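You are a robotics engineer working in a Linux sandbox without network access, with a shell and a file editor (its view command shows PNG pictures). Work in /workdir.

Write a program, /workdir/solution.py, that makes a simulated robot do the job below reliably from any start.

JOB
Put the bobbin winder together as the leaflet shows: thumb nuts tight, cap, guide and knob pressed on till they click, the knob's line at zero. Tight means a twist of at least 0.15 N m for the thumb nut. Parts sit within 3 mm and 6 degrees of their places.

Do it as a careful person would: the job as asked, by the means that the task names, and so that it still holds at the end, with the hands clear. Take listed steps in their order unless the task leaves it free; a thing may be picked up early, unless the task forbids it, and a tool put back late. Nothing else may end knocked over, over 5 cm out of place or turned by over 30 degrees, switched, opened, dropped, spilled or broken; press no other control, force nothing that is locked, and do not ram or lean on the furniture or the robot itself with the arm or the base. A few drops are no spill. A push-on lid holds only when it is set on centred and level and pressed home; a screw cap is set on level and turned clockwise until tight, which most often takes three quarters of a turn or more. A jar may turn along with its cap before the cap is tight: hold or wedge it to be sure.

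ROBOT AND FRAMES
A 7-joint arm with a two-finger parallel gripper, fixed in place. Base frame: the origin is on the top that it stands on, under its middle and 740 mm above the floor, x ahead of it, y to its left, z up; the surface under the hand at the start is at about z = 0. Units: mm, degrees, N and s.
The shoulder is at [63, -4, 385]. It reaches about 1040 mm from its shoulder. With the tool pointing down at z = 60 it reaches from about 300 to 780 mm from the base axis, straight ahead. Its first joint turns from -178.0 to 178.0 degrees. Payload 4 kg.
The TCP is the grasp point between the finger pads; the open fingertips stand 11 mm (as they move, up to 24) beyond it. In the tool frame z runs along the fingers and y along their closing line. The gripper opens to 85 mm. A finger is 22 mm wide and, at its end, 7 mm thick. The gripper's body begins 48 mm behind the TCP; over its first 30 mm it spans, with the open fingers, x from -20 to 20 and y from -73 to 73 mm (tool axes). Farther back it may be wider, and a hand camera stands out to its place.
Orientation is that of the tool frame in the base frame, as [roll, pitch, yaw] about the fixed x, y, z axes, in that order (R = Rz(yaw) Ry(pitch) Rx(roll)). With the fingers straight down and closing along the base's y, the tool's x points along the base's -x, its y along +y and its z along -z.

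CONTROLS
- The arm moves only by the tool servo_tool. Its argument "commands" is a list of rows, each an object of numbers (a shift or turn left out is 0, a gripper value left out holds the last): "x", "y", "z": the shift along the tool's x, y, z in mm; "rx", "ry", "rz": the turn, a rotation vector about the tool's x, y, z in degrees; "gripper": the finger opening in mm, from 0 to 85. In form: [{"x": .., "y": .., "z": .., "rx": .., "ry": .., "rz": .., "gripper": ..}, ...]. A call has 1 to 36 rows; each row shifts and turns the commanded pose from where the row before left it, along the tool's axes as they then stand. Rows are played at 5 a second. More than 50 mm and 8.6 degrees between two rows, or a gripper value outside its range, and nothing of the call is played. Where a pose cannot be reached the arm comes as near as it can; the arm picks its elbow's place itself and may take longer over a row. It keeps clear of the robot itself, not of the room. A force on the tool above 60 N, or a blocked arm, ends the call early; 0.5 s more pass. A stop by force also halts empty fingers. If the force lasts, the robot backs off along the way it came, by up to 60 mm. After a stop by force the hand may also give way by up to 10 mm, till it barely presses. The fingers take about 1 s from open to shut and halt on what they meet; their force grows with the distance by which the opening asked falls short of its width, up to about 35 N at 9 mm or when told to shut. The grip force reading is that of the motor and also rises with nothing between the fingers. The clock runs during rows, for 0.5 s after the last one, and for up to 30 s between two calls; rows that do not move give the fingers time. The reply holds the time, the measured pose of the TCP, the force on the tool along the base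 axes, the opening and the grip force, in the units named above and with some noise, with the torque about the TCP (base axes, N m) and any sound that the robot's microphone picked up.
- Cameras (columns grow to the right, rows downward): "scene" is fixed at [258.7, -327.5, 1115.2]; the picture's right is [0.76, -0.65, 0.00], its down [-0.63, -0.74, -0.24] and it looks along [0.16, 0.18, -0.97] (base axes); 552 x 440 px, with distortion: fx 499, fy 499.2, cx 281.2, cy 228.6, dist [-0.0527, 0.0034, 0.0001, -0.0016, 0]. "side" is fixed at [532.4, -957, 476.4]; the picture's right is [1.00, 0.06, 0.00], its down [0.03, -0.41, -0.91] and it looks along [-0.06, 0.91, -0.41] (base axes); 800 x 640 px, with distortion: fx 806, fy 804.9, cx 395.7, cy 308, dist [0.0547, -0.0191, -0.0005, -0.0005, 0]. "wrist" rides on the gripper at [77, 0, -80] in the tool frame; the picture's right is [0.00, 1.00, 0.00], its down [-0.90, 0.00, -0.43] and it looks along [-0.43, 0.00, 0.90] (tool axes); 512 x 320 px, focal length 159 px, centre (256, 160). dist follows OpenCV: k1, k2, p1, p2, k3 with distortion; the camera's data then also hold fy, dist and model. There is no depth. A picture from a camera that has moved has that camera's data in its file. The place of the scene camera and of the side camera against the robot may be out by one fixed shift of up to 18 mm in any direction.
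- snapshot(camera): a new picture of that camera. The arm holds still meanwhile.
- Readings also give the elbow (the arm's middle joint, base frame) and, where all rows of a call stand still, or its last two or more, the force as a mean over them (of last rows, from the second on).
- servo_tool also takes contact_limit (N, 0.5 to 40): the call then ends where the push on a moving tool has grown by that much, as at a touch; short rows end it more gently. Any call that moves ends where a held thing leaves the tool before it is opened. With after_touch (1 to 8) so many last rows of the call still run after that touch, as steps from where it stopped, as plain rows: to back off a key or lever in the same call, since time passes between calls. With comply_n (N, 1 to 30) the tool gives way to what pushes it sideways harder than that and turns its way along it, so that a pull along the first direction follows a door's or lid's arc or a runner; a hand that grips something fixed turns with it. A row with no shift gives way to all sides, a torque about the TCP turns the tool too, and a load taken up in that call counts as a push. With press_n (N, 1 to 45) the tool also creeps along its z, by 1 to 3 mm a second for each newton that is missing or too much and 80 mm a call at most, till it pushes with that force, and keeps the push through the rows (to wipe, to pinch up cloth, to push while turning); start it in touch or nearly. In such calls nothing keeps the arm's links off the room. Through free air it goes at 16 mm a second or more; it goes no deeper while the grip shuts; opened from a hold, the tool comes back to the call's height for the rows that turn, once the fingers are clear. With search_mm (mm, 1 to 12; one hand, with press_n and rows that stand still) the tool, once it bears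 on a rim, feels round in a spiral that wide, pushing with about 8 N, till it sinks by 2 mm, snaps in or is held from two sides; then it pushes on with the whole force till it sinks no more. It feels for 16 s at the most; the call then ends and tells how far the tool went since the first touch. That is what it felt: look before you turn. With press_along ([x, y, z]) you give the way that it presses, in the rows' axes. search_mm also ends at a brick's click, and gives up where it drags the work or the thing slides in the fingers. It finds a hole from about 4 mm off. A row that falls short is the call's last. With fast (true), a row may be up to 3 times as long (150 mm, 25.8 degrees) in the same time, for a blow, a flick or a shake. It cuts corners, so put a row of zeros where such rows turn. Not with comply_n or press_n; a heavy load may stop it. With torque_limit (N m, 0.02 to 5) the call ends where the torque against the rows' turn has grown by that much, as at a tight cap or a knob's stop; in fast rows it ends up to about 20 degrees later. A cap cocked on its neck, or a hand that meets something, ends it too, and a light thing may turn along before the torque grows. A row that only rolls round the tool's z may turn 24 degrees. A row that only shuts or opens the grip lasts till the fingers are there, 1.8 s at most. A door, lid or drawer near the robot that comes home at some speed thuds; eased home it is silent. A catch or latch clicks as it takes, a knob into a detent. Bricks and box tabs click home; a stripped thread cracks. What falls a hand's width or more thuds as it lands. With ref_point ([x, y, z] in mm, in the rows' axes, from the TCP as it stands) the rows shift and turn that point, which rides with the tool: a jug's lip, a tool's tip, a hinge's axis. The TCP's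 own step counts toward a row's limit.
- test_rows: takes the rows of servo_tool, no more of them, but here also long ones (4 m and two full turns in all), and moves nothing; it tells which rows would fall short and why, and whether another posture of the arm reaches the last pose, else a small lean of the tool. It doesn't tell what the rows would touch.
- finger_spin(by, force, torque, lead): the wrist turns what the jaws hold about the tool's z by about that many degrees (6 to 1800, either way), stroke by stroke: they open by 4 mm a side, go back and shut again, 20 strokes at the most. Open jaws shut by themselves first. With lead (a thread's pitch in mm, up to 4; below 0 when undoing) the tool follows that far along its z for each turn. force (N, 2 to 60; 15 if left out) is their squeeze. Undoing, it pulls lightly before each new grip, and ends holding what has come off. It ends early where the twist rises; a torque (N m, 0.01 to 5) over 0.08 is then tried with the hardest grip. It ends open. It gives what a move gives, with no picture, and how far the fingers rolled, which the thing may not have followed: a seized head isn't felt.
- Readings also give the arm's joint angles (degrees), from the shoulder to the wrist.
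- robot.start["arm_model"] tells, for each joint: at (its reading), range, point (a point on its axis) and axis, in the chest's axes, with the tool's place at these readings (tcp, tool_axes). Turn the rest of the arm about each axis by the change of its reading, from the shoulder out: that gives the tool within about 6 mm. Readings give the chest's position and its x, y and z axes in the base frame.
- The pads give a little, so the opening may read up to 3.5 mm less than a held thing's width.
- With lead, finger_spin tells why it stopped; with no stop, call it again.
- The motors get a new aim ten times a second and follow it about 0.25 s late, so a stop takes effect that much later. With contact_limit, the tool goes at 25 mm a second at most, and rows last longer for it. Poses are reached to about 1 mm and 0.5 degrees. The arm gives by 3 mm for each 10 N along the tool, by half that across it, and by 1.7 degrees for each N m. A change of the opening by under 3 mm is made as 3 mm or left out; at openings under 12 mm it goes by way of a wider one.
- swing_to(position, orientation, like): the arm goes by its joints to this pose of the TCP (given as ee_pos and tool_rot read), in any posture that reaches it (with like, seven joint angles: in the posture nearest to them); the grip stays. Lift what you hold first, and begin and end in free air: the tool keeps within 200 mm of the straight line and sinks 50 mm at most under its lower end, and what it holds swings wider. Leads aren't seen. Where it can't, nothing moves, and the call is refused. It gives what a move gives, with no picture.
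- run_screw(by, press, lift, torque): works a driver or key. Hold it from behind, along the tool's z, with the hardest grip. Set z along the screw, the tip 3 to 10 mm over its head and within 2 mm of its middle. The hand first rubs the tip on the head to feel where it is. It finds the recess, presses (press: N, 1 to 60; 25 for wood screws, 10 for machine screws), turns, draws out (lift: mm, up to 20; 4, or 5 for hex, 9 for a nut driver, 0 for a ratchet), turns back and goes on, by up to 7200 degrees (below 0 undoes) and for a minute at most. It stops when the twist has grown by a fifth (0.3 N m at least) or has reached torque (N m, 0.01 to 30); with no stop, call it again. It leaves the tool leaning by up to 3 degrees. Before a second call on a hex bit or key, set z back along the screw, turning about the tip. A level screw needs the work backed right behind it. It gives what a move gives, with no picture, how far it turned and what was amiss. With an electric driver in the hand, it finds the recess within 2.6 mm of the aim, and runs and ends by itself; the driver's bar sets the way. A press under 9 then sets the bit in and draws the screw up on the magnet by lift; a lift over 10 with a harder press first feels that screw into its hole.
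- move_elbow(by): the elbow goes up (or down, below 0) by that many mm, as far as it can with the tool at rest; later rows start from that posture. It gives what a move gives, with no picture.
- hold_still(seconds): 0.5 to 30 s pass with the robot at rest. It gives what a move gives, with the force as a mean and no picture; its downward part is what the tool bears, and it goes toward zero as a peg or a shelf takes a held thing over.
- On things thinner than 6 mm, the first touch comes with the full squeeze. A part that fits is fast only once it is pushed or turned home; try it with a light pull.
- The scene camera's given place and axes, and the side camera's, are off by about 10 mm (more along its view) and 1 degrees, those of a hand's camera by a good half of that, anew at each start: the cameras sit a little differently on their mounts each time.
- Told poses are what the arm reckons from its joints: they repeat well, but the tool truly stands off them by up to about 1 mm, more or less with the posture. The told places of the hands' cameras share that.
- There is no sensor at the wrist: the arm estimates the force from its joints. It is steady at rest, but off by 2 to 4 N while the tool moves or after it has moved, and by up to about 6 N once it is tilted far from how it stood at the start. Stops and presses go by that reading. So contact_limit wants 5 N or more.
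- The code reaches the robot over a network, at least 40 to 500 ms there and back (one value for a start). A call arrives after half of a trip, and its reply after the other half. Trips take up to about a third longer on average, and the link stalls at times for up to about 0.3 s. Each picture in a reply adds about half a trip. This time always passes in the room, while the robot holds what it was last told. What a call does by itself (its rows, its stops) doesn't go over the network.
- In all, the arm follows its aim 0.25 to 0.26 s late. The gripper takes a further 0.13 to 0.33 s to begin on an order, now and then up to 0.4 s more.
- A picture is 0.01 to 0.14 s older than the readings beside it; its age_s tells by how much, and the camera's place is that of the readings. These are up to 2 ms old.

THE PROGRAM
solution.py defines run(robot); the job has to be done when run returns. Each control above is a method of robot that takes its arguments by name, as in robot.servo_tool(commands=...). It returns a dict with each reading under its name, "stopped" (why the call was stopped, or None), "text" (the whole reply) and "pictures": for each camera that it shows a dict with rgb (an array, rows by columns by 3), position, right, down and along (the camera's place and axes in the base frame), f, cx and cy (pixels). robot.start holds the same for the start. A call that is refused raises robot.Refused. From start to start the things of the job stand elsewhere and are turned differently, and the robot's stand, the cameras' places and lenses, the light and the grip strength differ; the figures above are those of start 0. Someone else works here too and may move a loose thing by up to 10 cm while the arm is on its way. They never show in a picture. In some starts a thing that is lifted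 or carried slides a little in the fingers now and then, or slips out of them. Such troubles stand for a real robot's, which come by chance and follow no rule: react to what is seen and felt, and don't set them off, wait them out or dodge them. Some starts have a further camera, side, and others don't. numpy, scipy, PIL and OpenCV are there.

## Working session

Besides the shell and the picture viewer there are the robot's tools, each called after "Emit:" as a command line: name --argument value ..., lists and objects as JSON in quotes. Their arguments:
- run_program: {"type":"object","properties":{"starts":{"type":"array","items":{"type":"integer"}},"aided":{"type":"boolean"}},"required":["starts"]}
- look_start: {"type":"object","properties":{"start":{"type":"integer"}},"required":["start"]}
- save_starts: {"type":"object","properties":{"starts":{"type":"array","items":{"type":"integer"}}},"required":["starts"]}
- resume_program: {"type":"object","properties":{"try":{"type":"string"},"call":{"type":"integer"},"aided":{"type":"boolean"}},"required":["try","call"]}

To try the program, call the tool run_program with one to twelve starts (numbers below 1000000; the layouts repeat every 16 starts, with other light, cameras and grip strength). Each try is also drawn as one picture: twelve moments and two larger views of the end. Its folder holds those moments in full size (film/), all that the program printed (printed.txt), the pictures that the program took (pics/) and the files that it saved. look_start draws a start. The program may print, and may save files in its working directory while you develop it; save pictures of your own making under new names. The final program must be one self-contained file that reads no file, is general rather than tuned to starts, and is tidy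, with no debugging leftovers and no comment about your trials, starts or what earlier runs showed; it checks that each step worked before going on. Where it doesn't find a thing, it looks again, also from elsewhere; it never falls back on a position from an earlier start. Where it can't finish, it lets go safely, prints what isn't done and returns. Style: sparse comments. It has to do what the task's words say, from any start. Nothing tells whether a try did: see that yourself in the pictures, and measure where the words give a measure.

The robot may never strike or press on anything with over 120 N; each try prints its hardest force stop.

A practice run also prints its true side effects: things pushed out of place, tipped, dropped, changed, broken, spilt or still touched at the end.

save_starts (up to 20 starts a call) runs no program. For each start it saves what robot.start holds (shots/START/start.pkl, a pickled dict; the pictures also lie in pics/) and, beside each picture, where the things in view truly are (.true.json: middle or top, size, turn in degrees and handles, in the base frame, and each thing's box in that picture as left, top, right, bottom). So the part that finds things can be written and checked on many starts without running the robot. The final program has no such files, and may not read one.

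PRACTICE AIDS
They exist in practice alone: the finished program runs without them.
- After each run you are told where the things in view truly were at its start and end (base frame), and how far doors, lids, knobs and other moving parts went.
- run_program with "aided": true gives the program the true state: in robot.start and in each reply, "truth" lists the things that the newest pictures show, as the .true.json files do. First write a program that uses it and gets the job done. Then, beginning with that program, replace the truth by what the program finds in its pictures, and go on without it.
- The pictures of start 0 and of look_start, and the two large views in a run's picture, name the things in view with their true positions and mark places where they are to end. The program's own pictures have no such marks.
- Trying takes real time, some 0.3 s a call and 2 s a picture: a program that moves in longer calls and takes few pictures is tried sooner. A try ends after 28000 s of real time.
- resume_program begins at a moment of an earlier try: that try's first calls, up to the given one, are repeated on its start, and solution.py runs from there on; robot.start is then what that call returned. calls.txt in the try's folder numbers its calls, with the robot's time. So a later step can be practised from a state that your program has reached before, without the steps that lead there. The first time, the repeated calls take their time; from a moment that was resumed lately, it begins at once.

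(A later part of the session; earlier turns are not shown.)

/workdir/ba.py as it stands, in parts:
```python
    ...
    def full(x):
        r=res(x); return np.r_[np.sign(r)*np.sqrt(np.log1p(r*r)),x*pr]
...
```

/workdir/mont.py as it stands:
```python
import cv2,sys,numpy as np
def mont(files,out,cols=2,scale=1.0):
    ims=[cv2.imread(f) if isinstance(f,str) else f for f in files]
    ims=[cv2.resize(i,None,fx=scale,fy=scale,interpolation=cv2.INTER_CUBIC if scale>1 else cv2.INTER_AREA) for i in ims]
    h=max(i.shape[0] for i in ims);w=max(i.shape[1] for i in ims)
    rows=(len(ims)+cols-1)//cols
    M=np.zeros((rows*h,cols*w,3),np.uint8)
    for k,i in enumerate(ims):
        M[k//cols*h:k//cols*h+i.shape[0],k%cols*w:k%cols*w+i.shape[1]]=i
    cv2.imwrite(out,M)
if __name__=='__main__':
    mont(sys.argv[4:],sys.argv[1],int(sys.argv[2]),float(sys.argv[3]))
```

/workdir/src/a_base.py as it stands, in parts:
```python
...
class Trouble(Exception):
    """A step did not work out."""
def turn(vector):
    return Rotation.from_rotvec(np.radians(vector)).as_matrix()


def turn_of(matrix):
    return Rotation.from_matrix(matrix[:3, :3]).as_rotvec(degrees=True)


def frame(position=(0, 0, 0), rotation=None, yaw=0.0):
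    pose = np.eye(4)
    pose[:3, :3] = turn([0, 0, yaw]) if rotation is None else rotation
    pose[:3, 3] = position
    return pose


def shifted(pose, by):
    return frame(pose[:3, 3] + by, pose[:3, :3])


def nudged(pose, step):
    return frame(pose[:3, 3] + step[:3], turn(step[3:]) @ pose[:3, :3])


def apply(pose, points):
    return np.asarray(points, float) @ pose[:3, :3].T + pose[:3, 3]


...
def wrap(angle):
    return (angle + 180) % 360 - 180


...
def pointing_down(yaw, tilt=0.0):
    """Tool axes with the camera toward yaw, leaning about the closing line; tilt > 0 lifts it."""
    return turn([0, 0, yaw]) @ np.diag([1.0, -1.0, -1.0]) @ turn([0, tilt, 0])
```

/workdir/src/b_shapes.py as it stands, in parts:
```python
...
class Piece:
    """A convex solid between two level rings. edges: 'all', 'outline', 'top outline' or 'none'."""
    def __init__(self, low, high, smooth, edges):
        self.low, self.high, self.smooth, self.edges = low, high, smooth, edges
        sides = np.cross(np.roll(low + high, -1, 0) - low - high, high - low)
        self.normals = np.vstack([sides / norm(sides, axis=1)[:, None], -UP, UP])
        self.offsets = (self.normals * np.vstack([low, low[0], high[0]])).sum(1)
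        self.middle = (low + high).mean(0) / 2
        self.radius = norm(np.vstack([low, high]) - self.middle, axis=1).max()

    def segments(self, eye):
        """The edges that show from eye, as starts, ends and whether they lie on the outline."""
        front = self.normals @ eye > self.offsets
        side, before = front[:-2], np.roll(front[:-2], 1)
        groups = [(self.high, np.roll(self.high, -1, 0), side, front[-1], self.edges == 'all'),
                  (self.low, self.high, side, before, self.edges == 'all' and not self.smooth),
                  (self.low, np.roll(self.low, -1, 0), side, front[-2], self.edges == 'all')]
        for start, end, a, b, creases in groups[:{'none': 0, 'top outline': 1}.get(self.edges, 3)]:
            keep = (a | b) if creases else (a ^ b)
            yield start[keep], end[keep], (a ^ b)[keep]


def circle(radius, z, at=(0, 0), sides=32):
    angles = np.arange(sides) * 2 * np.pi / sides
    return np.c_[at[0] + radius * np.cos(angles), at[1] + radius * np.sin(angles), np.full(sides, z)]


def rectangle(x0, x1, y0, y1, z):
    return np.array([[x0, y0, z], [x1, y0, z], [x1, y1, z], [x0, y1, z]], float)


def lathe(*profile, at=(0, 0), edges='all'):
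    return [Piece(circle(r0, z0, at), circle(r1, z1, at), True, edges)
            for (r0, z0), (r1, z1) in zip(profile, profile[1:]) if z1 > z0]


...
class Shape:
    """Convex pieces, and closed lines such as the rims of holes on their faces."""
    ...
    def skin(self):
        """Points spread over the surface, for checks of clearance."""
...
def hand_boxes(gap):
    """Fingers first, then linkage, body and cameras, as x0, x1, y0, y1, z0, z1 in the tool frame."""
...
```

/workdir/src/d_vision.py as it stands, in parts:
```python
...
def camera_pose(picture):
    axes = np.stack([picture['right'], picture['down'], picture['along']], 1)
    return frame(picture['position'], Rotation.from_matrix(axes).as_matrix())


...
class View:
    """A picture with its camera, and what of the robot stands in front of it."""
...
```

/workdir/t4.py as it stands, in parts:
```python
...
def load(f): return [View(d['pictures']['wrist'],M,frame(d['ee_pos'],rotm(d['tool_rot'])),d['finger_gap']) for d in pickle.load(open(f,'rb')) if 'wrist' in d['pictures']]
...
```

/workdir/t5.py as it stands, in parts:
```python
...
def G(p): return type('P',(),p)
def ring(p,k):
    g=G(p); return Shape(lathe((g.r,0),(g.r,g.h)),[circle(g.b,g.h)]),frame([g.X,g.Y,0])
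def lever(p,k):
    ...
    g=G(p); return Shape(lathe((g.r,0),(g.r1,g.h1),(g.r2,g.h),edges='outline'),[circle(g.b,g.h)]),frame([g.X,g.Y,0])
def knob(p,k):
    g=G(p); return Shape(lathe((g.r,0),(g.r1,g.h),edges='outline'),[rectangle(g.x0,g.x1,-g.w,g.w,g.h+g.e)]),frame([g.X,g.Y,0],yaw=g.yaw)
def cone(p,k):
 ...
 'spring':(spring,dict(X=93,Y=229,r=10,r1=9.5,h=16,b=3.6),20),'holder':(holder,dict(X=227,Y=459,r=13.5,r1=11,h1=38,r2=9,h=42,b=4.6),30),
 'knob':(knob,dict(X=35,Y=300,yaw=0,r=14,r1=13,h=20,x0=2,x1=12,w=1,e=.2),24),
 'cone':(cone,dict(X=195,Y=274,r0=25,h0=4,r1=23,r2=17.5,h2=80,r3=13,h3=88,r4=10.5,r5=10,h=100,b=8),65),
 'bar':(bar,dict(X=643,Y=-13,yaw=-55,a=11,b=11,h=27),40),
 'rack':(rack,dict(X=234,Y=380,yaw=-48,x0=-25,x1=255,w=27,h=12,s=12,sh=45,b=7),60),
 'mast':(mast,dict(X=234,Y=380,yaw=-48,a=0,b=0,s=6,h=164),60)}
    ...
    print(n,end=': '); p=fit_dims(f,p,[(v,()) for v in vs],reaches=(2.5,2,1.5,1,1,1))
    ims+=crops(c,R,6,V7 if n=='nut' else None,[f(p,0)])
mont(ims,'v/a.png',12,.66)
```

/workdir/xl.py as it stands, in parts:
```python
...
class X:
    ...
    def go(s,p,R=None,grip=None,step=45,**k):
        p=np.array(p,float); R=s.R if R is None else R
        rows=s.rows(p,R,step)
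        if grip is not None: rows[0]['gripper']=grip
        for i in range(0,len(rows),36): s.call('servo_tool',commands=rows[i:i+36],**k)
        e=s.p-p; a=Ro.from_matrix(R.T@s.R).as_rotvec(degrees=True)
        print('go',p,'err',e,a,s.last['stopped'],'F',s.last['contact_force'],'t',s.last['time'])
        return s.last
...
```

View /workdir/v/a.png

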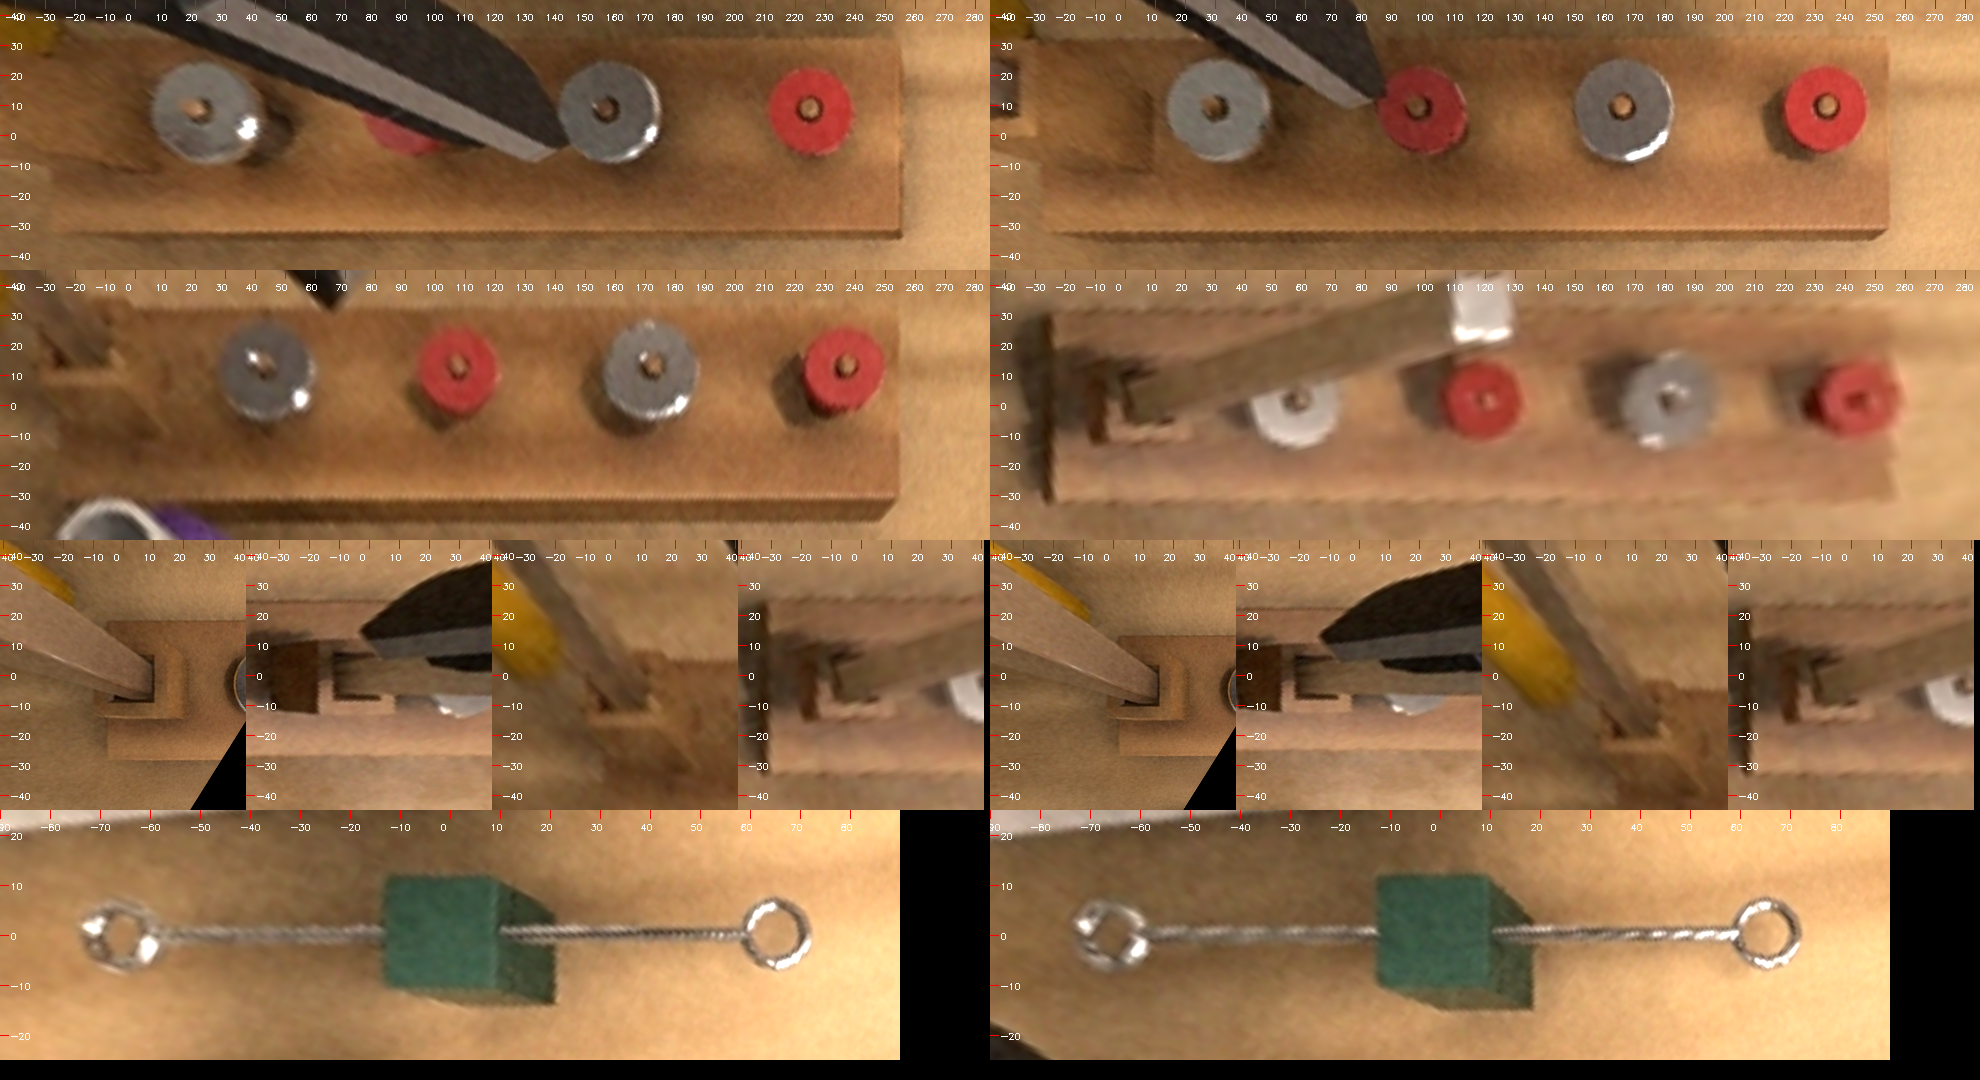

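```bash
cd /workdir && python - <<'E'
import re
s=open('src/b_shapes.py').read()
s=s.replace("""        self.radius = norm(np.vstack([low, high]) - self.middle, axis=1).max()

    def segments""","""        self.radius = norm(np.vstack([low, high]) - self.middle, axis=1).max()
        self.above = self.below = None

    def segments""")
s=s.replace("""        groups = [(self.high, np.roll(self.high, -1, 0), side, front[-1], self.edges == 'all'),
                  (self.low, self.high, side, before, self.edges == 'all' and not self.smooth),
                  (self.low, np.roll(self.low, -1, 0), side, front[-2], self.edges == 'all')]
        for start, end, a, b, creases in groups[:{'none': 0, 'top outline': 1}.get(self.edges, 3)]:
""","""        top = (self.above.normals @ eye > self.above.offsets)[:-2] if self.above else front[-1]
        sharp = self.edges == 'all'
        groups = [(self.high, np.roll(self.high, -1, 0), side, top, sharp and not self.above),
                  (self.low, self.high, side, before, sharp and not self.smooth),
                  (self.low, np.roll(self.low, -1, 0), side, front[-2], sharp)]
        count = {'none': 0, 'top outline': 1}.get(self.edges, 2 if self.below else 3)
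        for start, end, a, b, creases in groups[:count]:
""")
s=s.replace("""def lathe(*profile, at=(0, 0), edges='all'):
    return [Piece(circle(r0, z0, at), circle(r1, z1, at), True, edges)
            for (r0, z0), (r1, z1) in zip(profile, profile[1:]) if z1 > z0]
""","""def lathe(*profile, at=(0, 0), edges='outline'):
    \"\"\"A turned solid from (radius, height) pairs, bottom first.\"\"\"
    pieces = [Piece(circle(r0, z0, at), circle(r1, z1, at), True, edges)
              for (r0, z0), (r1, z1) in zip(profile, profile[1:]) if z1 > z0]
    for lower, upper in zip(pieces, pieces[1:]):
        if np.allclose(lower.high, upper.low):
            lower.above, upper.below = upper, lower
    return pieces
""")
open('src/b_shapes.py','w').write(s)
E
cat > t7.py <<'E'
from t4 import *
import t5
E
sed -i 's/def ring(p,k):\n//' t5.py
python - <<'E'
s=open('/workdir/t5.py').read()
s=s.replace("Shape(lathe((g.r,0),(g.r,g.h)),[circle(g.b,g.h)])","Shape(lathe((g.r,0),(g.r,g.h),edges='all'),[circle(g.b,g.h)])")
s=s.replace("x0=-25,x1=255,w=27,h=12,s=12,sh=45,b=7","x0=-26,x1=254,w=32,h=13,s=12,sh=35,b=8")
s=s.replace("knob(p,k):\n    g=G(p); return Shape(lathe((g.r,0),(g.r1,g.h),edges='outline')","knob(p,k):\n    g=G(p); return Shape(lathe((g.r,0),(g.r,g.h1),(g.r1,g.h),edges='outline')").replace("r=14,r1=13,h=20,x0=2","r=14,h1=16,r1=12.5,h=19.5,x0=2")
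s=s.replace("r0=25,h0=4,r1=23,r2=17.5,h2=80,r3=13,h3=88,r4=10.5,r5=10,h=100,b=8","r0=26,h0=7,r1=24,r2=19,h2=80,r3=14,h3=88,r4=10.7,r5=10.2,h=100,b=8")
s=s.replace("    ims+=crops","    if n in('knob','cone','rack','mast'): ims+=crops").replace("mont(ims,'v/a.png',12,.66)","mont(ims,'v/a.png',6,1)")
open('/workdir/t5.py','w').write(s)
E
python t5.py cap guide nut holder knob cone rack
```

```text
cap: X=405.28(0.02) Y=-313.92(0.02) r=7.74(0.01) h1=12.68(0.07) r2=5.60(0.02) h=15.93(0.02) | q 0.93 med 0.20
guide: X=646.66(0.03) Y=-245.79(0.03) Z=7.55(0.02) yaw=292.24(0.10) r=7.31(0.02) h1=14.55(0.09) r2=5.30(0.07) h2=17.94(0.16) d=1.14(0.29) h3=22.10(0.13) h4=25.38(0.07) r3=4.96(0.15) h=27.15(0.05) b=2.70(0.05) | q 0.74 med 0.26
nut: X=736.50(0.06) Y=-163.67(0.06) r0=7.37(0.12) h0=4.20(0.08) r=12.04(0.04) h1=12.61(0.12) r1=10.87(0.21) h=13.50(0.10) b=2.93(0.07) | q 0.83 med 0.24
holder: X=227.05(0.03) Y=459.40(0.03) r=13.23(0.05) r1=11.01(0.09) h1=38.34(1.10) r2=10.68(0.07) h=40.95(0.07) b=4.22(0.05) | q 0.69 med 0.30
knob: X=35.37(0.04) Y=297.72(0.03) yaw=313.73(0.48) r=14.26(0.03) h1=15.57(0.17) r1=13.41(0.14) h=17.14(0.12) x0=0.21(0.14) x1=13.03(0.16) w=1.87(0.06) e=0.92(0.13) | q 0.80 med 0.26
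cone: X=194.55(0.01) Y=274.32(0.01) r0=26.47(0.02) h0=7.50(0.05) r1=23.93(0.02) r2=19.74(0.02) h2=81.73(0.11) r3=14.31(0.10) h3=88.60(0.03) r4=11.23(0.03) r5=10.75(0.05) h=99.79(0.06) b=8.01(0.03) | q 0.74 med 0.33
rack: X=234.04(0.01) Y=380.69(0.02) yaw=-47.85(0.01) x0=-24.33(0.04) x1=254.71(0.04) w=32.09(0.01) h=12.50(0.02) s=13.10(0.01) sh=35.50(0.03) b=8.44(0.02) | q 0.71 med 0.30
```

```bash
cd /workdir && cat > src/c_models.py <<'E'
# ---------------------------------------------------------------- the winder and its surroundings

DECK = 54.0
STUD, SPINDLE, PIVOT = (7.9, -36.0), (93.9, -38.0), (100.0, 36.0)
GUIDE_PIN, KNOB_PIN, CONE_PIN, SOCKET = (37.9, 32.0), (-72.1, -38.0), (-92.1, 32.0), (-27.1, 32.0)


def pin(at, radius, foot, top):
    return lathe((radius, foot), (radius, top - 0.6 * radius), (0.55 * radius, top), at=at)


def square(half, z, at=(0, 0)):
    return rectangle(at[0] - half, at[0] + half, at[1] - half, at[1] + half, z)


def post(half, z0, z1, at=(0, 0), edges='all'):
    return [Piece(square(half, z0, at), square(half, z1, at), False, edges)]


def ring(radius, height, bore, edges='all'):
    return Shape(lathe((radius, 0), (radius, height), edges=edges), [circle(bore, height)])


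def turned(*profile, bore):
    return Shape(lathe(*profile), [circle(bore, profile[-1][1])])


HOUSING = Shape(
    box(-129.5, 129.5, -69.5, 69.5, 0, 51.8, 'top outline') + box(-127, 127, -67, 67, 50, 53.8, 'none')
    + post(11.85, DECK, 77.1, SOCKET) + box(90.4, 109.6, 4.5, 47.5, DECK, 63.2)
    + pin(CONE_PIN, 3.85, DECK, 116.1) + pin(STUD, 2.7, DECK, 104) + pin(SPINDLE, 2.7, DECK, 84.3)
    + pin(PIVOT, 2.7, 63.2, 86.1) + pin((100, 12), 1.4, 63.2, 69.6)
    + [piece for at in (GUIDE_PIN, KNOB_PIN)
       for piece in pin(at, 2.7, DECK, 65.6) + lathe((6.3, DECK), (6.3, 55.1), at=at)],
    [square(6.2, 77.1, SOCKET)], spacing=5)

PEGS = {'disc': (170, 50), 'washer': (230, 110)}
RACK = Shape(box(-24.5, 254.5, -32, 32, 0, 12.5) + post(13, 12.5, 35.5)
             + [p for x in (50, 110, 170, 230) for p in lathe((5, 12.5), (5, 23.5), at=(x, 0), edges='none')],
             [square(8.4, 35.5)], spacing=6)


def leaflet_shape(half=212.0, depth=140.0, top=275.0, back=250.0):
    low, high = rectangle(-half, half, 0, back, 0), rectangle(-half, half, depth, depth + 4, top)
    return Shape([Piece(low, high, False, 'all')], spacing=12)


LEAFLET = leaflet_shape()
STAND = Shape(box(-90, 125, -130, 215, 66, 102) + lathe((112, 0), (112, 66))
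              + lathe((55, 102), (55, 440), at=(60, 0)) + lathe((45, 102), (45, 800), at=(-50, 175)), spacing=8)


class Kind:
    """A sort of part, standing on z = 0 of its frame.

    period: the turn about z that leaves it the same, 0 if any does. sides: the directions along
    which the fingers may close, None for any. reach: how far below its top the fingertips go.
    """

    def __init__(self, name, colour, shape, width, period=0, sides=None, reach=25.0, flips=False):
        self.name, self.colour, self.shape, self.width = name, colour, shape, width
        self.period, self.sides, self.reach, self.flips = period, sides, reach, flips
        self.height = shape.corners[:, 2].max()


NOSE = np.array([[37.2, -7.3, 0], [51.5, -2.8, 0], [51.5, 2.8, 0], [37.2, 7.3, 0]])
WIRE = [piece for s in (1, -1) for piece in box(*sorted((11 * s, 59 * s)), -1.5, 1.5, 21.5, 24.5, 'outline')
        + lathe((7.5, 21.5), (7.5, 24.5), at=(66 * s, 0))]
KINDS = {kind.name: kind for kind in (
    Kind('base', 'green', ring(16.35, 9.5, 3.1), 33, flips=True),
    Kind('washer', 'red', ring(12.1, 3, 4, 'outline'), 25, flips=True),
    Kind('disc', 'grey', ring(14.5, 3, 3.8, 'outline'), 30, flips=True),
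    Kind('spring', 'black', turned((10, 0), (10, 2), (9, 2), (9, 13.8), (10, 13.8), (10, 15.8), bore=3.7), 20,
         flips=True),
    Kind('nut', 'yellow', turned((7.4, 0), (7.4, 4.3), (12.1, 4.3), (12.1, 12.9), (11, 13.8), bore=3), 24.5),
    Kind('collar', 'black', ring(14.15, 9.7, 3.1), 29, flips=True),
    Kind('bobbin', 'grey', turned((12.7, 0), (12.7, 0.8), (5, 0.8), (5, 10.1), (12.7, 10.1), (12.7, 10.9), bore=3.1),
         25, flips=True),
    Kind('cap', 'blue', turned((7.75, 0), (7.75, 12.7), (5.6, 16), bore=5.55), 16),
    Kind('lever', 'red', Shape(box(-10.8, 37.2, -7.85, 7.85, 0, 9.8) + [Piece(NOSE + 2.3 * UP, NOSE + 7.7 * UP, False, 'all')],
                               [circle(3.3, 9.8), circle(2.3, 9.8, (24, 0))]), 16, 360, (90, 270), flips=True),
    Kind('guide', 'white', Shape(lathe((7.3, 0), (7.3, 14.6), (5.1, 18.4), (7.3, 22.1), (7.3, 25.4), (5, 27.2)),
                                 [circle(2.7, 0)]), 15, reach=22),
    Kind('knob', 'black', Shape(lathe((14.25, 0), (14.25, 16), (13.3, 17.6)), [rectangle(1, 13, -1.6, 1.6, 17.9)]),
         28.5, 360),
    Kind('pad', 'grey', ring(26.7, 8.5, 3.9), 54, flips=True),
    Kind('holder', 'yellow', turned((13.25, 0), (10.8, 41.5), bore=4.2), 24),
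    Kind('cone', 'purple', turned((26.3, 0), (26.3, 7.5), (23.9, 7.5), (19.7, 81.7), (14.3, 88.6), (11.2, 88.6),
                                  (10.75, 100), bore=8), 41, reach=45),
    Kind('mast', 'grey', Shape(post(5.9, 0, 150)), 12, 90, (0, 90, 180, 270), reach=30, flips=True),
    Kind('bar', 'green', Shape(post(10.85, 0, 26.6) + WIRE), 22, 180, (90, 270), reach=20))}


class Step:
    """Where a part goes in the housing's frame; entry is the top of the pin or socket that takes it."""

    def __init__(self, name, at, seat, entry, fit='loose', yaw=0.0):
        self.kind, self.entry, self.fit = KINDS[name], entry, fit
        self.seat = frame([*at, seat], yaw=yaw)


STEPS = [Step('base', STUD, 54, 104), Step('washer', STUD, 64, 104), Step('disc', STUD, 67, 104),
         Step('disc', STUD, 70, 104), Step('washer', STUD, 73, 104), Step('spring', STUD, 76, 104),
         Step('nut', STUD, 92, 104, 'screw'),
         Step('collar', SPINDLE, 54, 84.3), Step('bobbin', SPINDLE, 64, 84.3), Step('cap', SPINDLE, 75, 84.3, 'click'),
         Step('lever', PIVOT, 63.2, 86.1, yaw=-90), Step('nut', PIVOT, 73.2, 86.1, 'screw'),
         Step('guide', GUIDE_PIN, 55.1, 65.6, 'click'), Step('knob', KNOB_PIN, 55.1, 65.6, 'click', yaw=180),
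         Step('pad', CONE_PIN, 54, 116.1), Step('holder', CONE_PIN, 63, 116.1), Step('cone', CONE_PIN, 63, 116.1),
         Step('mast', SOCKET, 54, 77.1), Step('bar', SOCKET, 186, 204)]
E
cat > src/f_arm.py <<'E'
# ---------------------------------------------------------------- the arm

class Arm:
    """Kinematics from the robot's own model, for many postures at once."""

    def __init__(self, start):
        model = start['arm_model']
        chest = frame(start['chest position'], np.array(start['chest axes']).T)
        self.rest, self.limits = np.array(model['at'], float), np.array(model['range'], float)
        self.points = apply(chest, model['point'])
        axes = np.array(model['axis']) @ chest[:3, :3].T
        self.axes = axes / norm(axes, axis=1)[:, None]
        self.tool = chest @ frame(model['tcp'], Rotation.from_matrix(np.array(model['tool_axes']).T).as_matrix())
        self.skew = np.cross(np.eye(3), self.axes[:, None])
        self.foot = self.points[0] * [1, 1, 0]

    def forward(self, joints):
        """Tool poses, and the points and axes of the joints."""
        angles = np.radians(joints - self.rest)[..., None, None]
        turns = np.eye(3) + np.sin(angles) * self.skew + (1 - np.cos(angles)) * (self.skew @ self.skew)
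        rotation, shift = np.tile(np.eye(3), (len(joints), 1, 1)), np.zeros((len(joints), 3))
        points, axes = [], []
        for number, (point, axis) in enumerate(zip(self.points, self.axes)):
            points.append(rotation @ point + shift)
            axes.append(rotation @ axis)
            rotation = rotation @ turns[:, number]
            shift = points[-1] - rotation @ point
        poses = np.tile(np.eye(4), (len(joints), 1, 1))
        poses[:, :3, :3], poses[:, :3, 3] = rotation, shift
        return poses @ self.tool, np.stack(points, 1), np.stack(axes, 1)

    def solve(self, poses, seeds, rounds=25):
        """Joints that reach the poses with the seeds' upper-arm twist, and how far inside their range."""
        joints, free = np.array(seeds, float), [0, 1, 3, 4, 5, 6]
        todo = np.arange(len(joints))
        for _ in range(rounds):
            now, points, axes = self.forward(joints[todo])
            twist = Rotation.from_matrix(poses[todo, :3, :3] @ now[:, :3, :3].transpose(0, 2, 1)).as_rotvec()
            error = np.hstack([(poses[todo, :3, 3] - now[:, :3, 3]) / 300, twist])
            slope = np.concatenate([np.cross(axes, now[:, None, :3, 3] - points) / 300, axes], 2)[:, free]
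            step = np.linalg.solve(slope @ slope.transpose(0, 2, 1) + 3e-4 * np.eye(6), slope @ error[..., None])[..., 0]
            step *= np.minimum(1, 0.6 / (abs(step).max(1, keepdims=True) + 1e-9))
            joints[np.ix_(todo, free)] += np.degrees(step)
            todo = todo[abs(error).max(1) > 3e-3]
            if not len(todo):
                break
        joints = wrap(joints)
        spare = self.spare(joints).min(1)
        spare[todo] = -np.inf
        return joints, spare

    def spare(self, joints):
        return np.minimum(joints - self.limits[:, 0], self.limits[:, 1] - joints)

    def postures(self, poses):
        """For each pose its easiest posture and a cost, which is infinite out of reach."""
        poses, twists = np.array(poses), np.array([0, 30, -30, 60, -60])
        wrists = poses[:, :3, 3] - 310 * poses[:, :3, 2] - self.foot
        bearing = np.degrees(np.arctan2(wrists[:, 1], wrists[:, 0]))
        seeds = np.tile([0.0, 45, 0, 95, 0, 40, 0], (len(poses), len(twists), 1))
        seeds[..., 0], seeds[..., 2] = bearing[:, None] + 0.6 * twists, twists
        seeds, goals = seeds.reshape(-1, 7), np.repeat(poses, len(twists), 0)
        off = self.forward(seeds)[0][:, :3, :3].transpose(0, 2, 1) @ goals[:, :3, :3]
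        roll = np.degrees(np.arctan2(off[:, 1, 0] - off[:, 0, 1], off[:, 0, 0] + off[:, 1, 1]))
        seeds[:, 6] = roll * np.sign(self.axes[6] @ self.tool[:3, 2])
        joints, spare = self.solve(goals, seeds)
        flipped = wrap(joints * [1, 1, 1, 1, 1, -1, 1] + [0, 0, 0, 0, 180, 0, 180])
        joints = np.stack([joints, flipped], 1)
        room = self.spare(joints)
        cost = ((np.maximum(0, 1 - room / [25, 15, 25, 12, 35, 15, 40]) ** 2 * [3, 3, 3, 2, 3, 3, 3]).sum(-1)
                + np.maximum(0, 1 - abs(joints[..., 5]) / 25) + np.maximum(0, 1 - joints[..., 3] / 40) * 3
                + (abs(joints[..., 2]) / 70) ** 2 + (abs(joints[..., 4]) / 130) ** 2)
        usable = (room > [3, 3, 3, 1, 8, 3, 8]).all(-1) & np.isfinite(spare)[:, None] & (joints[..., 3] > 15)
        cost = np.where(usable, cost, np.inf).reshape(len(poses), -1)
        best, rows = cost.argmin(1), np.arange(len(poses))
        return joints.reshape(len(poses), -1, 7)[rows, best], cost[rows, best]


def box_distances(points, boxes):
    low, high = boxes[:, ::2].astype(np.float32), boxes[:, 1::2].astype(np.float32)
    points = points.astype(np.float32)[:, None]
    outside = np.maximum(np.maximum(low - points, points - high), 0)
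    return np.sqrt((outside ** 2).sum(-1).min(0, initial=1e6))


class Space:
    """What the hand and the arm have to keep clear of."""
    MARGINS = np.array([1.5] * 4 + [4] * 4 + [6, 6, 8, 8, 8, 10])

    def __init__(self, arm, things):
        self.arm = arm
        self.points = np.vstack([apply(pose, shape.skin()) for shape, pose in things] + [np.full((1, 3), 1e4)])
        own = norm((self.points - arm.foot)[:, :2], axis=1) < 60
        self.tall = self.points[(self.points[:, 2] > 90) & ~own]

    def room(self, tool, gap, load=None):
        """Distance to spare round the hand; load is a held shape with its pose in the tool's frame."""
        boxes = hand_boxes(gap)
        near = self.points[(abs(self.points - apply(tool, [0, 0, -70])) < 210).all(1)]
        local = (near - tool[:3, 3]) @ tool[:3, :3]
        lowest = tool[2, 3] + np.minimum(boxes[:, ::2] * tool[2, :3], boxes[:, 1::2] * tool[2, :3]).sum(1)
        lowest[:2] += 10
        room = (np.minimum(box_distances(local, boxes), lowest) - self.MARGINS).min()
        if load is not None:
            shape, pose = load
            bounds = np.stack([shape.corners.min(0), shape.corners.max(0)], 1).reshape(1, 6)
            floor = apply(tool @ pose, shape.corners)[:, 2].min()
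            room = min(room, box_distances(apply(inv(pose), local), bounds)[0] - 2, floor - 2)
        return room

    def arm_room(self, tool, joint_points):
        chain = [*joint_points[[1, 3, 5]], apply(tool, [0, 0, -190])]
        room = np.inf
        for a, b, radius in zip(chain, chain[1:], (60, 60, 55)):
            share = np.clip((self.tall - a) @ (b - a) / ((b - a) @ (b - a)), 0, 1)
            room = min(room, norm(self.tall - a - share[:, None] * (b - a), axis=1).min() - radius, b[2] - radius)
        return room

    def room_along(self, poses, gap, load=None):
        room = np.inf
        for a, b in zip(poses, poses[1:]):
            for tool in between(a, b, 12, 5, True):
                room = min(room, self.room(tool, gap, load))
                if room < 0:
                    return room
        return room

    def swing_is_free(self, route, gap, load):
        """Whether the arm can go by its joints through these postures, with a berth between the ends."""
        joints = np.vstack([np.linspace(a, b, int((abs(b - a) * [4, 4, 3, 3, 2, 2, 1]).sum() / 8) + 2)
                            for a, b in zip(route, route[1:])])
        tools, points, _ = self.arm.forward(joints)
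        gone = np.r_[0, np.cumsum(norm(np.diff(tools[:, :3, 3], axis=0), axis=1))]
        ends = [min(0, self.room(tools[i], gap, load)) for i in (0, -1)]
        berth = np.minimum(np.minimum(ends[0] + 0.3 * gone, ends[1] + 0.3 * (gone[-1] - gone)) - 3, 30)
        order = np.argsort(tools[:, 2, 3])
        return all(min(self.room(tools[i], gap, load), self.arm_room(tools[i], points[i])) >= berth[i] for i in order)


def between(start, end, step, angle, with_start=False):
    """Poses on the straight way from start to end."""
    shift, twist = end[:3, 3] - start[:3, 3], turn_of(end[:3, :3] @ start[:3, :3].T)
    count = int(max(norm(shift) / step, norm(twist) / angle)) + 1
    return [nudged(start, np.r_[shift, twist] * i / count) for i in range(0 if with_start else 1, count + 1)]


def rows_through(poses):
    steps = [inv(a) @ b for a, b in zip(poses, poses[1:])]
    return [dict(zip(('x', 'y', 'z', 'rx', 'ry', 'rz'), map(float, np.r_[s[:3, 3], turn_of(s)]))) for s in steps]


class Hand:
    """The robot's controls, with its latest readings."""

    def __init__(self, robot):
        self.robot, self.arm = robot, Arm(robot.start)
        self.mount = np.eye(4)
        self.note(robot.start)
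        self.lens = inv(self.tool) @ camera_pose(robot.start['pictures']['wrist'])

    def note(self, reply):
        self.reply = reply
        self.tool = frame(reply['ee_pos'], Rotation.from_euler('xyz', reply['tool_rot'], degrees=True).as_matrix())
        self.joints, self.gap = np.array(reply['joint angles'], float), reply['finger_gap']
        self.force = np.array(reply['contact_force'], float)

    def call(self, name, **arguments):
        self.note(getattr(self.robot, name)(**arguments))
        return self.reply['stopped']

    def wait(self, seconds=0.5):
        self.call('hold_still', seconds=seconds)

    def look(self):
        self.wait()
        picture = self.robot.snapshot(camera='wrist')['pictures']['wrist']
        return View(picture, self.mount, self.tool, self.gap)

    def grip(self, opening):
        self.call('servo_tool', commands=[{'gripper': float(opening)}])

    def glide(self, *poses, step=25.0, **limits):
        """Moves on straight lines through the poses; returns why it stopped early, or None."""
        path = [self.tool]
        for pose in poses:
            path += between(path[-1], pose, step, 6)
        rows = rows_through(path)
        for first in range(0, len(rows), 36):
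            stopped = self.call('servo_tool', commands=rows[first:first + 36], **limits)
            if stopped:
                return stopped
        return None

    def settle(self, pose, tolerance=0.15):
        for _ in range(3):
            self.wait()
            off = inv(self.tool) @ pose
            if norm(off[:3, 3]) < tolerance and norm(turn_of(off)) < 0.3:
                break
            self.glide(pose)

    def routes(self, goal):
        """Ways to a posture: direct, or lifted at either end, shortest first."""
        ends = np.array([self.joints, goal])
        lifted = []
        for joints, tool in zip(ends, self.arm.forward(ends)[0]):
            out = (tool[:3, 3] - self.arm.foot) * [1, 1, 0]
            inward = out * (420 / norm(out) - 1)
            poses = np.array([shifted(tool, rise * UP + pull * inward)
                              for rise, pull in ((70, 0), (150, 0), (150, 0.5), (250, 0.2), (250, 0.8), (380, 0.8))])
            found, spare = self.arm.solve(poses, np.tile(joints, (len(poses), 1)))
            found = found[(spare > 2) & (abs(found - joints).max(1) < 100) & (poses[:, 2, 3] < 560)]
            lifted.append([[]] + [[q] for q in found] + [[joints - [0, lean, 0, 0, 0, 0, 0]] for lean in (15, 30)])
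        routes = [[ends[0], *a, *b, goal] for a in lifted[0] for b in lifted[1]]
        return sorted(routes, key=lambda r: abs(np.diff(r, axis=0))[:, :6].max(1).sum() + 10 * len(r))

    def swing(self, pose, joints):
        angles = Rotation.from_matrix(pose[:3, :3]).as_euler('xyz', degrees=True)
        stopped = self.call('swing_to', position=pose[:3, 3].tolist(), orientation=angles.tolist(), like=joints.tolist())
        if stopped:
            raise Trouble(f'the arm was stopped on its way: {stopped}')

    def travel(self, pose, joints, space, load=None):
        """Swings to the pose by a free route."""
        refusals = 0
        for route in self.routes(joints):
            if not space.swing_is_free([self.joints, *route[1:]], self.gap, load):
                continue
            try:
                for stop in route[1:]:
                    legs = int(abs(stop - self.joints)[:6].max() / 60) + 1
                    for leg in np.linspace(self.joints, stop, legs + 1)[1:]:
                        self.swing(pose if np.allclose(leg, joints) else self.arm.forward(leg[None])[0][0], leg)
                return
            except self.robot.Refused:
                refusals += 1
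                if refusals == 2:
                    break
        raise Trouble('no free way there')
E
cat > x_survey.py <<'E'
import sys
sys.path.insert(0,'/workdir')
from dev import *
def run(robot):
    h=Hand(robot); space=Space(h.arm,[(STAND,np.eye(4))]); out=[]
    h.glide(shifted(h.tool,[0,0,max(0,400-h.tool[2,3])]))
    az=[-95,-52,-9,34,77]
    if h.tool[1,3]>0: az=az[::-1]
    for a in az:
        R=pointing_down(a,30); p=h.arm.foot+turn([0,0,a])@[430,0,370]
        pose=frame(p,R); q,c=h.arm.postures([pose])
        try: h.travel(pose,q[0],space)
        except Trouble as e: print(a,e); continue
        h.wait(); pic=robot.snapshot(camera='wrist')['pictures']['wrist']; out.append((pic,h.tool,h.gap))
    sc=robot.snapshot(camera='scene')['pictures']['scene']
    pickle.dump((out,sc),open('survey.pkl','wb'))
E
cat > t8.py <<'E'
from dev import *
import time
st=pickle.load(open('shots/0/start.pkl','rb')); arm=Arm(st)
print(arm.forward(np.array([st['joint angles']]))[0], st['ee_pos'], arm.foot)
P=[frame([x,0,25],pointing_down(y,t)) for x in (200,300,450,600,780,900) for y in range(0,360,30) for t in (-30,0,30,50)]
t=time.time(); q,c=arm.postures(P); print(time.time()-t)
print(c.reshape(6,12,4).transpose(0,2,1).round(1))
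t=time.time(); sp=Space(arm,[(STAND,np.eye(4)),(HOUSING,frame([469,-42,0])),(LEAFLET,frame([540,160,0],yaw=-50))]); print(len(sp.points),len(sp.tall),time.time()-t)
t=time.time(); print(sp.room(frame([469,-42,140],pointing_down(0)),40),time.time()-t)
E
python t8.py; cp x_survey.py solution.py
```

```text
[[[ -1.    -0.     0.   435.98]
  [ -0.     1.    -0.   324.74]
  [ -0.    -0.    -1.   322.7 ]
  [  0.     0.     0.     1.  ]]] [435.5, 324.9, 322.4] [60.2  -0.08  0.  ]
0.07232832908630371
[[[0.3 0.4 1.1 inf inf inf inf inf inf inf 1.3 0.4]
  [inf inf inf inf inf inf inf inf inf inf inf inf]
  [inf inf inf inf 1.3 0.4 0.4 0.5 1.1 inf inf inf]
  [inf inf 1.5 0.3 0.2 0.3 0.4 0.3 0.2 0.3 1.4 inf]]

 [[0.  0.  0.1 0.4 inf inf inf inf inf 0.5 0.1 0. ]
  [2.  2.  2.  2.2 2.7 2.5 2.  2.  2.  2.  2.  2. ]
  [inf inf inf 0.6 0.3 0.2 0.4 0.2 0.3 0.6 inf inf]
  [inf inf 0.7 0.3 0.3 0.5 0.9 0.5 0.3 0.3 0.7 inf]]

 [[0.  0.  0.  0.2 0.6 0.6 1.7 0.4 0.6 0.2 0.  0. ]
  [0.5 0.5 0.5 0.5 0.5 0.5 0.5 0.5 0.5 0.5 0.5 0.5]
  [1.5 0.4 0.4 0.3 0.2 0.3 0.9 0.3 0.2 0.3 0.4 0.4]
  [inf 0.7 0.5 0.2 0.2 0.6 1.5 0.6 0.2 0.2 0.5 0.7]]

 [[0.3 0.  0.  0.1 0.3 0.5 0.3 0.5 0.3 0.1 0.  0. ]
  [0.  0.  0.  0.  0.  0.3 0.6 0.3 0.  0.  0.  0. ]
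  [0.  0.2 0.3 0.1 0.2 0.5 1.9 0.5 0.2 0.1 0.3 0.2]
  [0.  0.1 0.6 0.2 0.9 inf inf inf 0.8 0.2 0.6 0.1]]

 [[inf inf inf inf 0.1 0.2 0.8 0.2 0.1 inf inf inf]
  [1.3 1.3 1.3 1.3 1.3 1.8 2.8 1.6 1.3 1.3 1.3 1.3]
  [0.8 0.2 0.1 inf inf inf inf inf inf inf 0.1 0.2]
  [0.  0.2 0.2 inf inf inf inf inf inf inf 0.2 0.2]]

 [[inf inf inf inf inf 1.  1.3 1.  inf inf inf inf]
  [inf inf inf inf inf inf inf inf inf inf inf inf]
  [0.  1.  inf inf inf inf inf inf inf inf inf 1. ]
  [0.5 0.4 inf inf inf inf inf inf inf inf inf 0.4]]]
19649 7128 0.01009225845336914
13.639260292053223 0.005548238754272461
```

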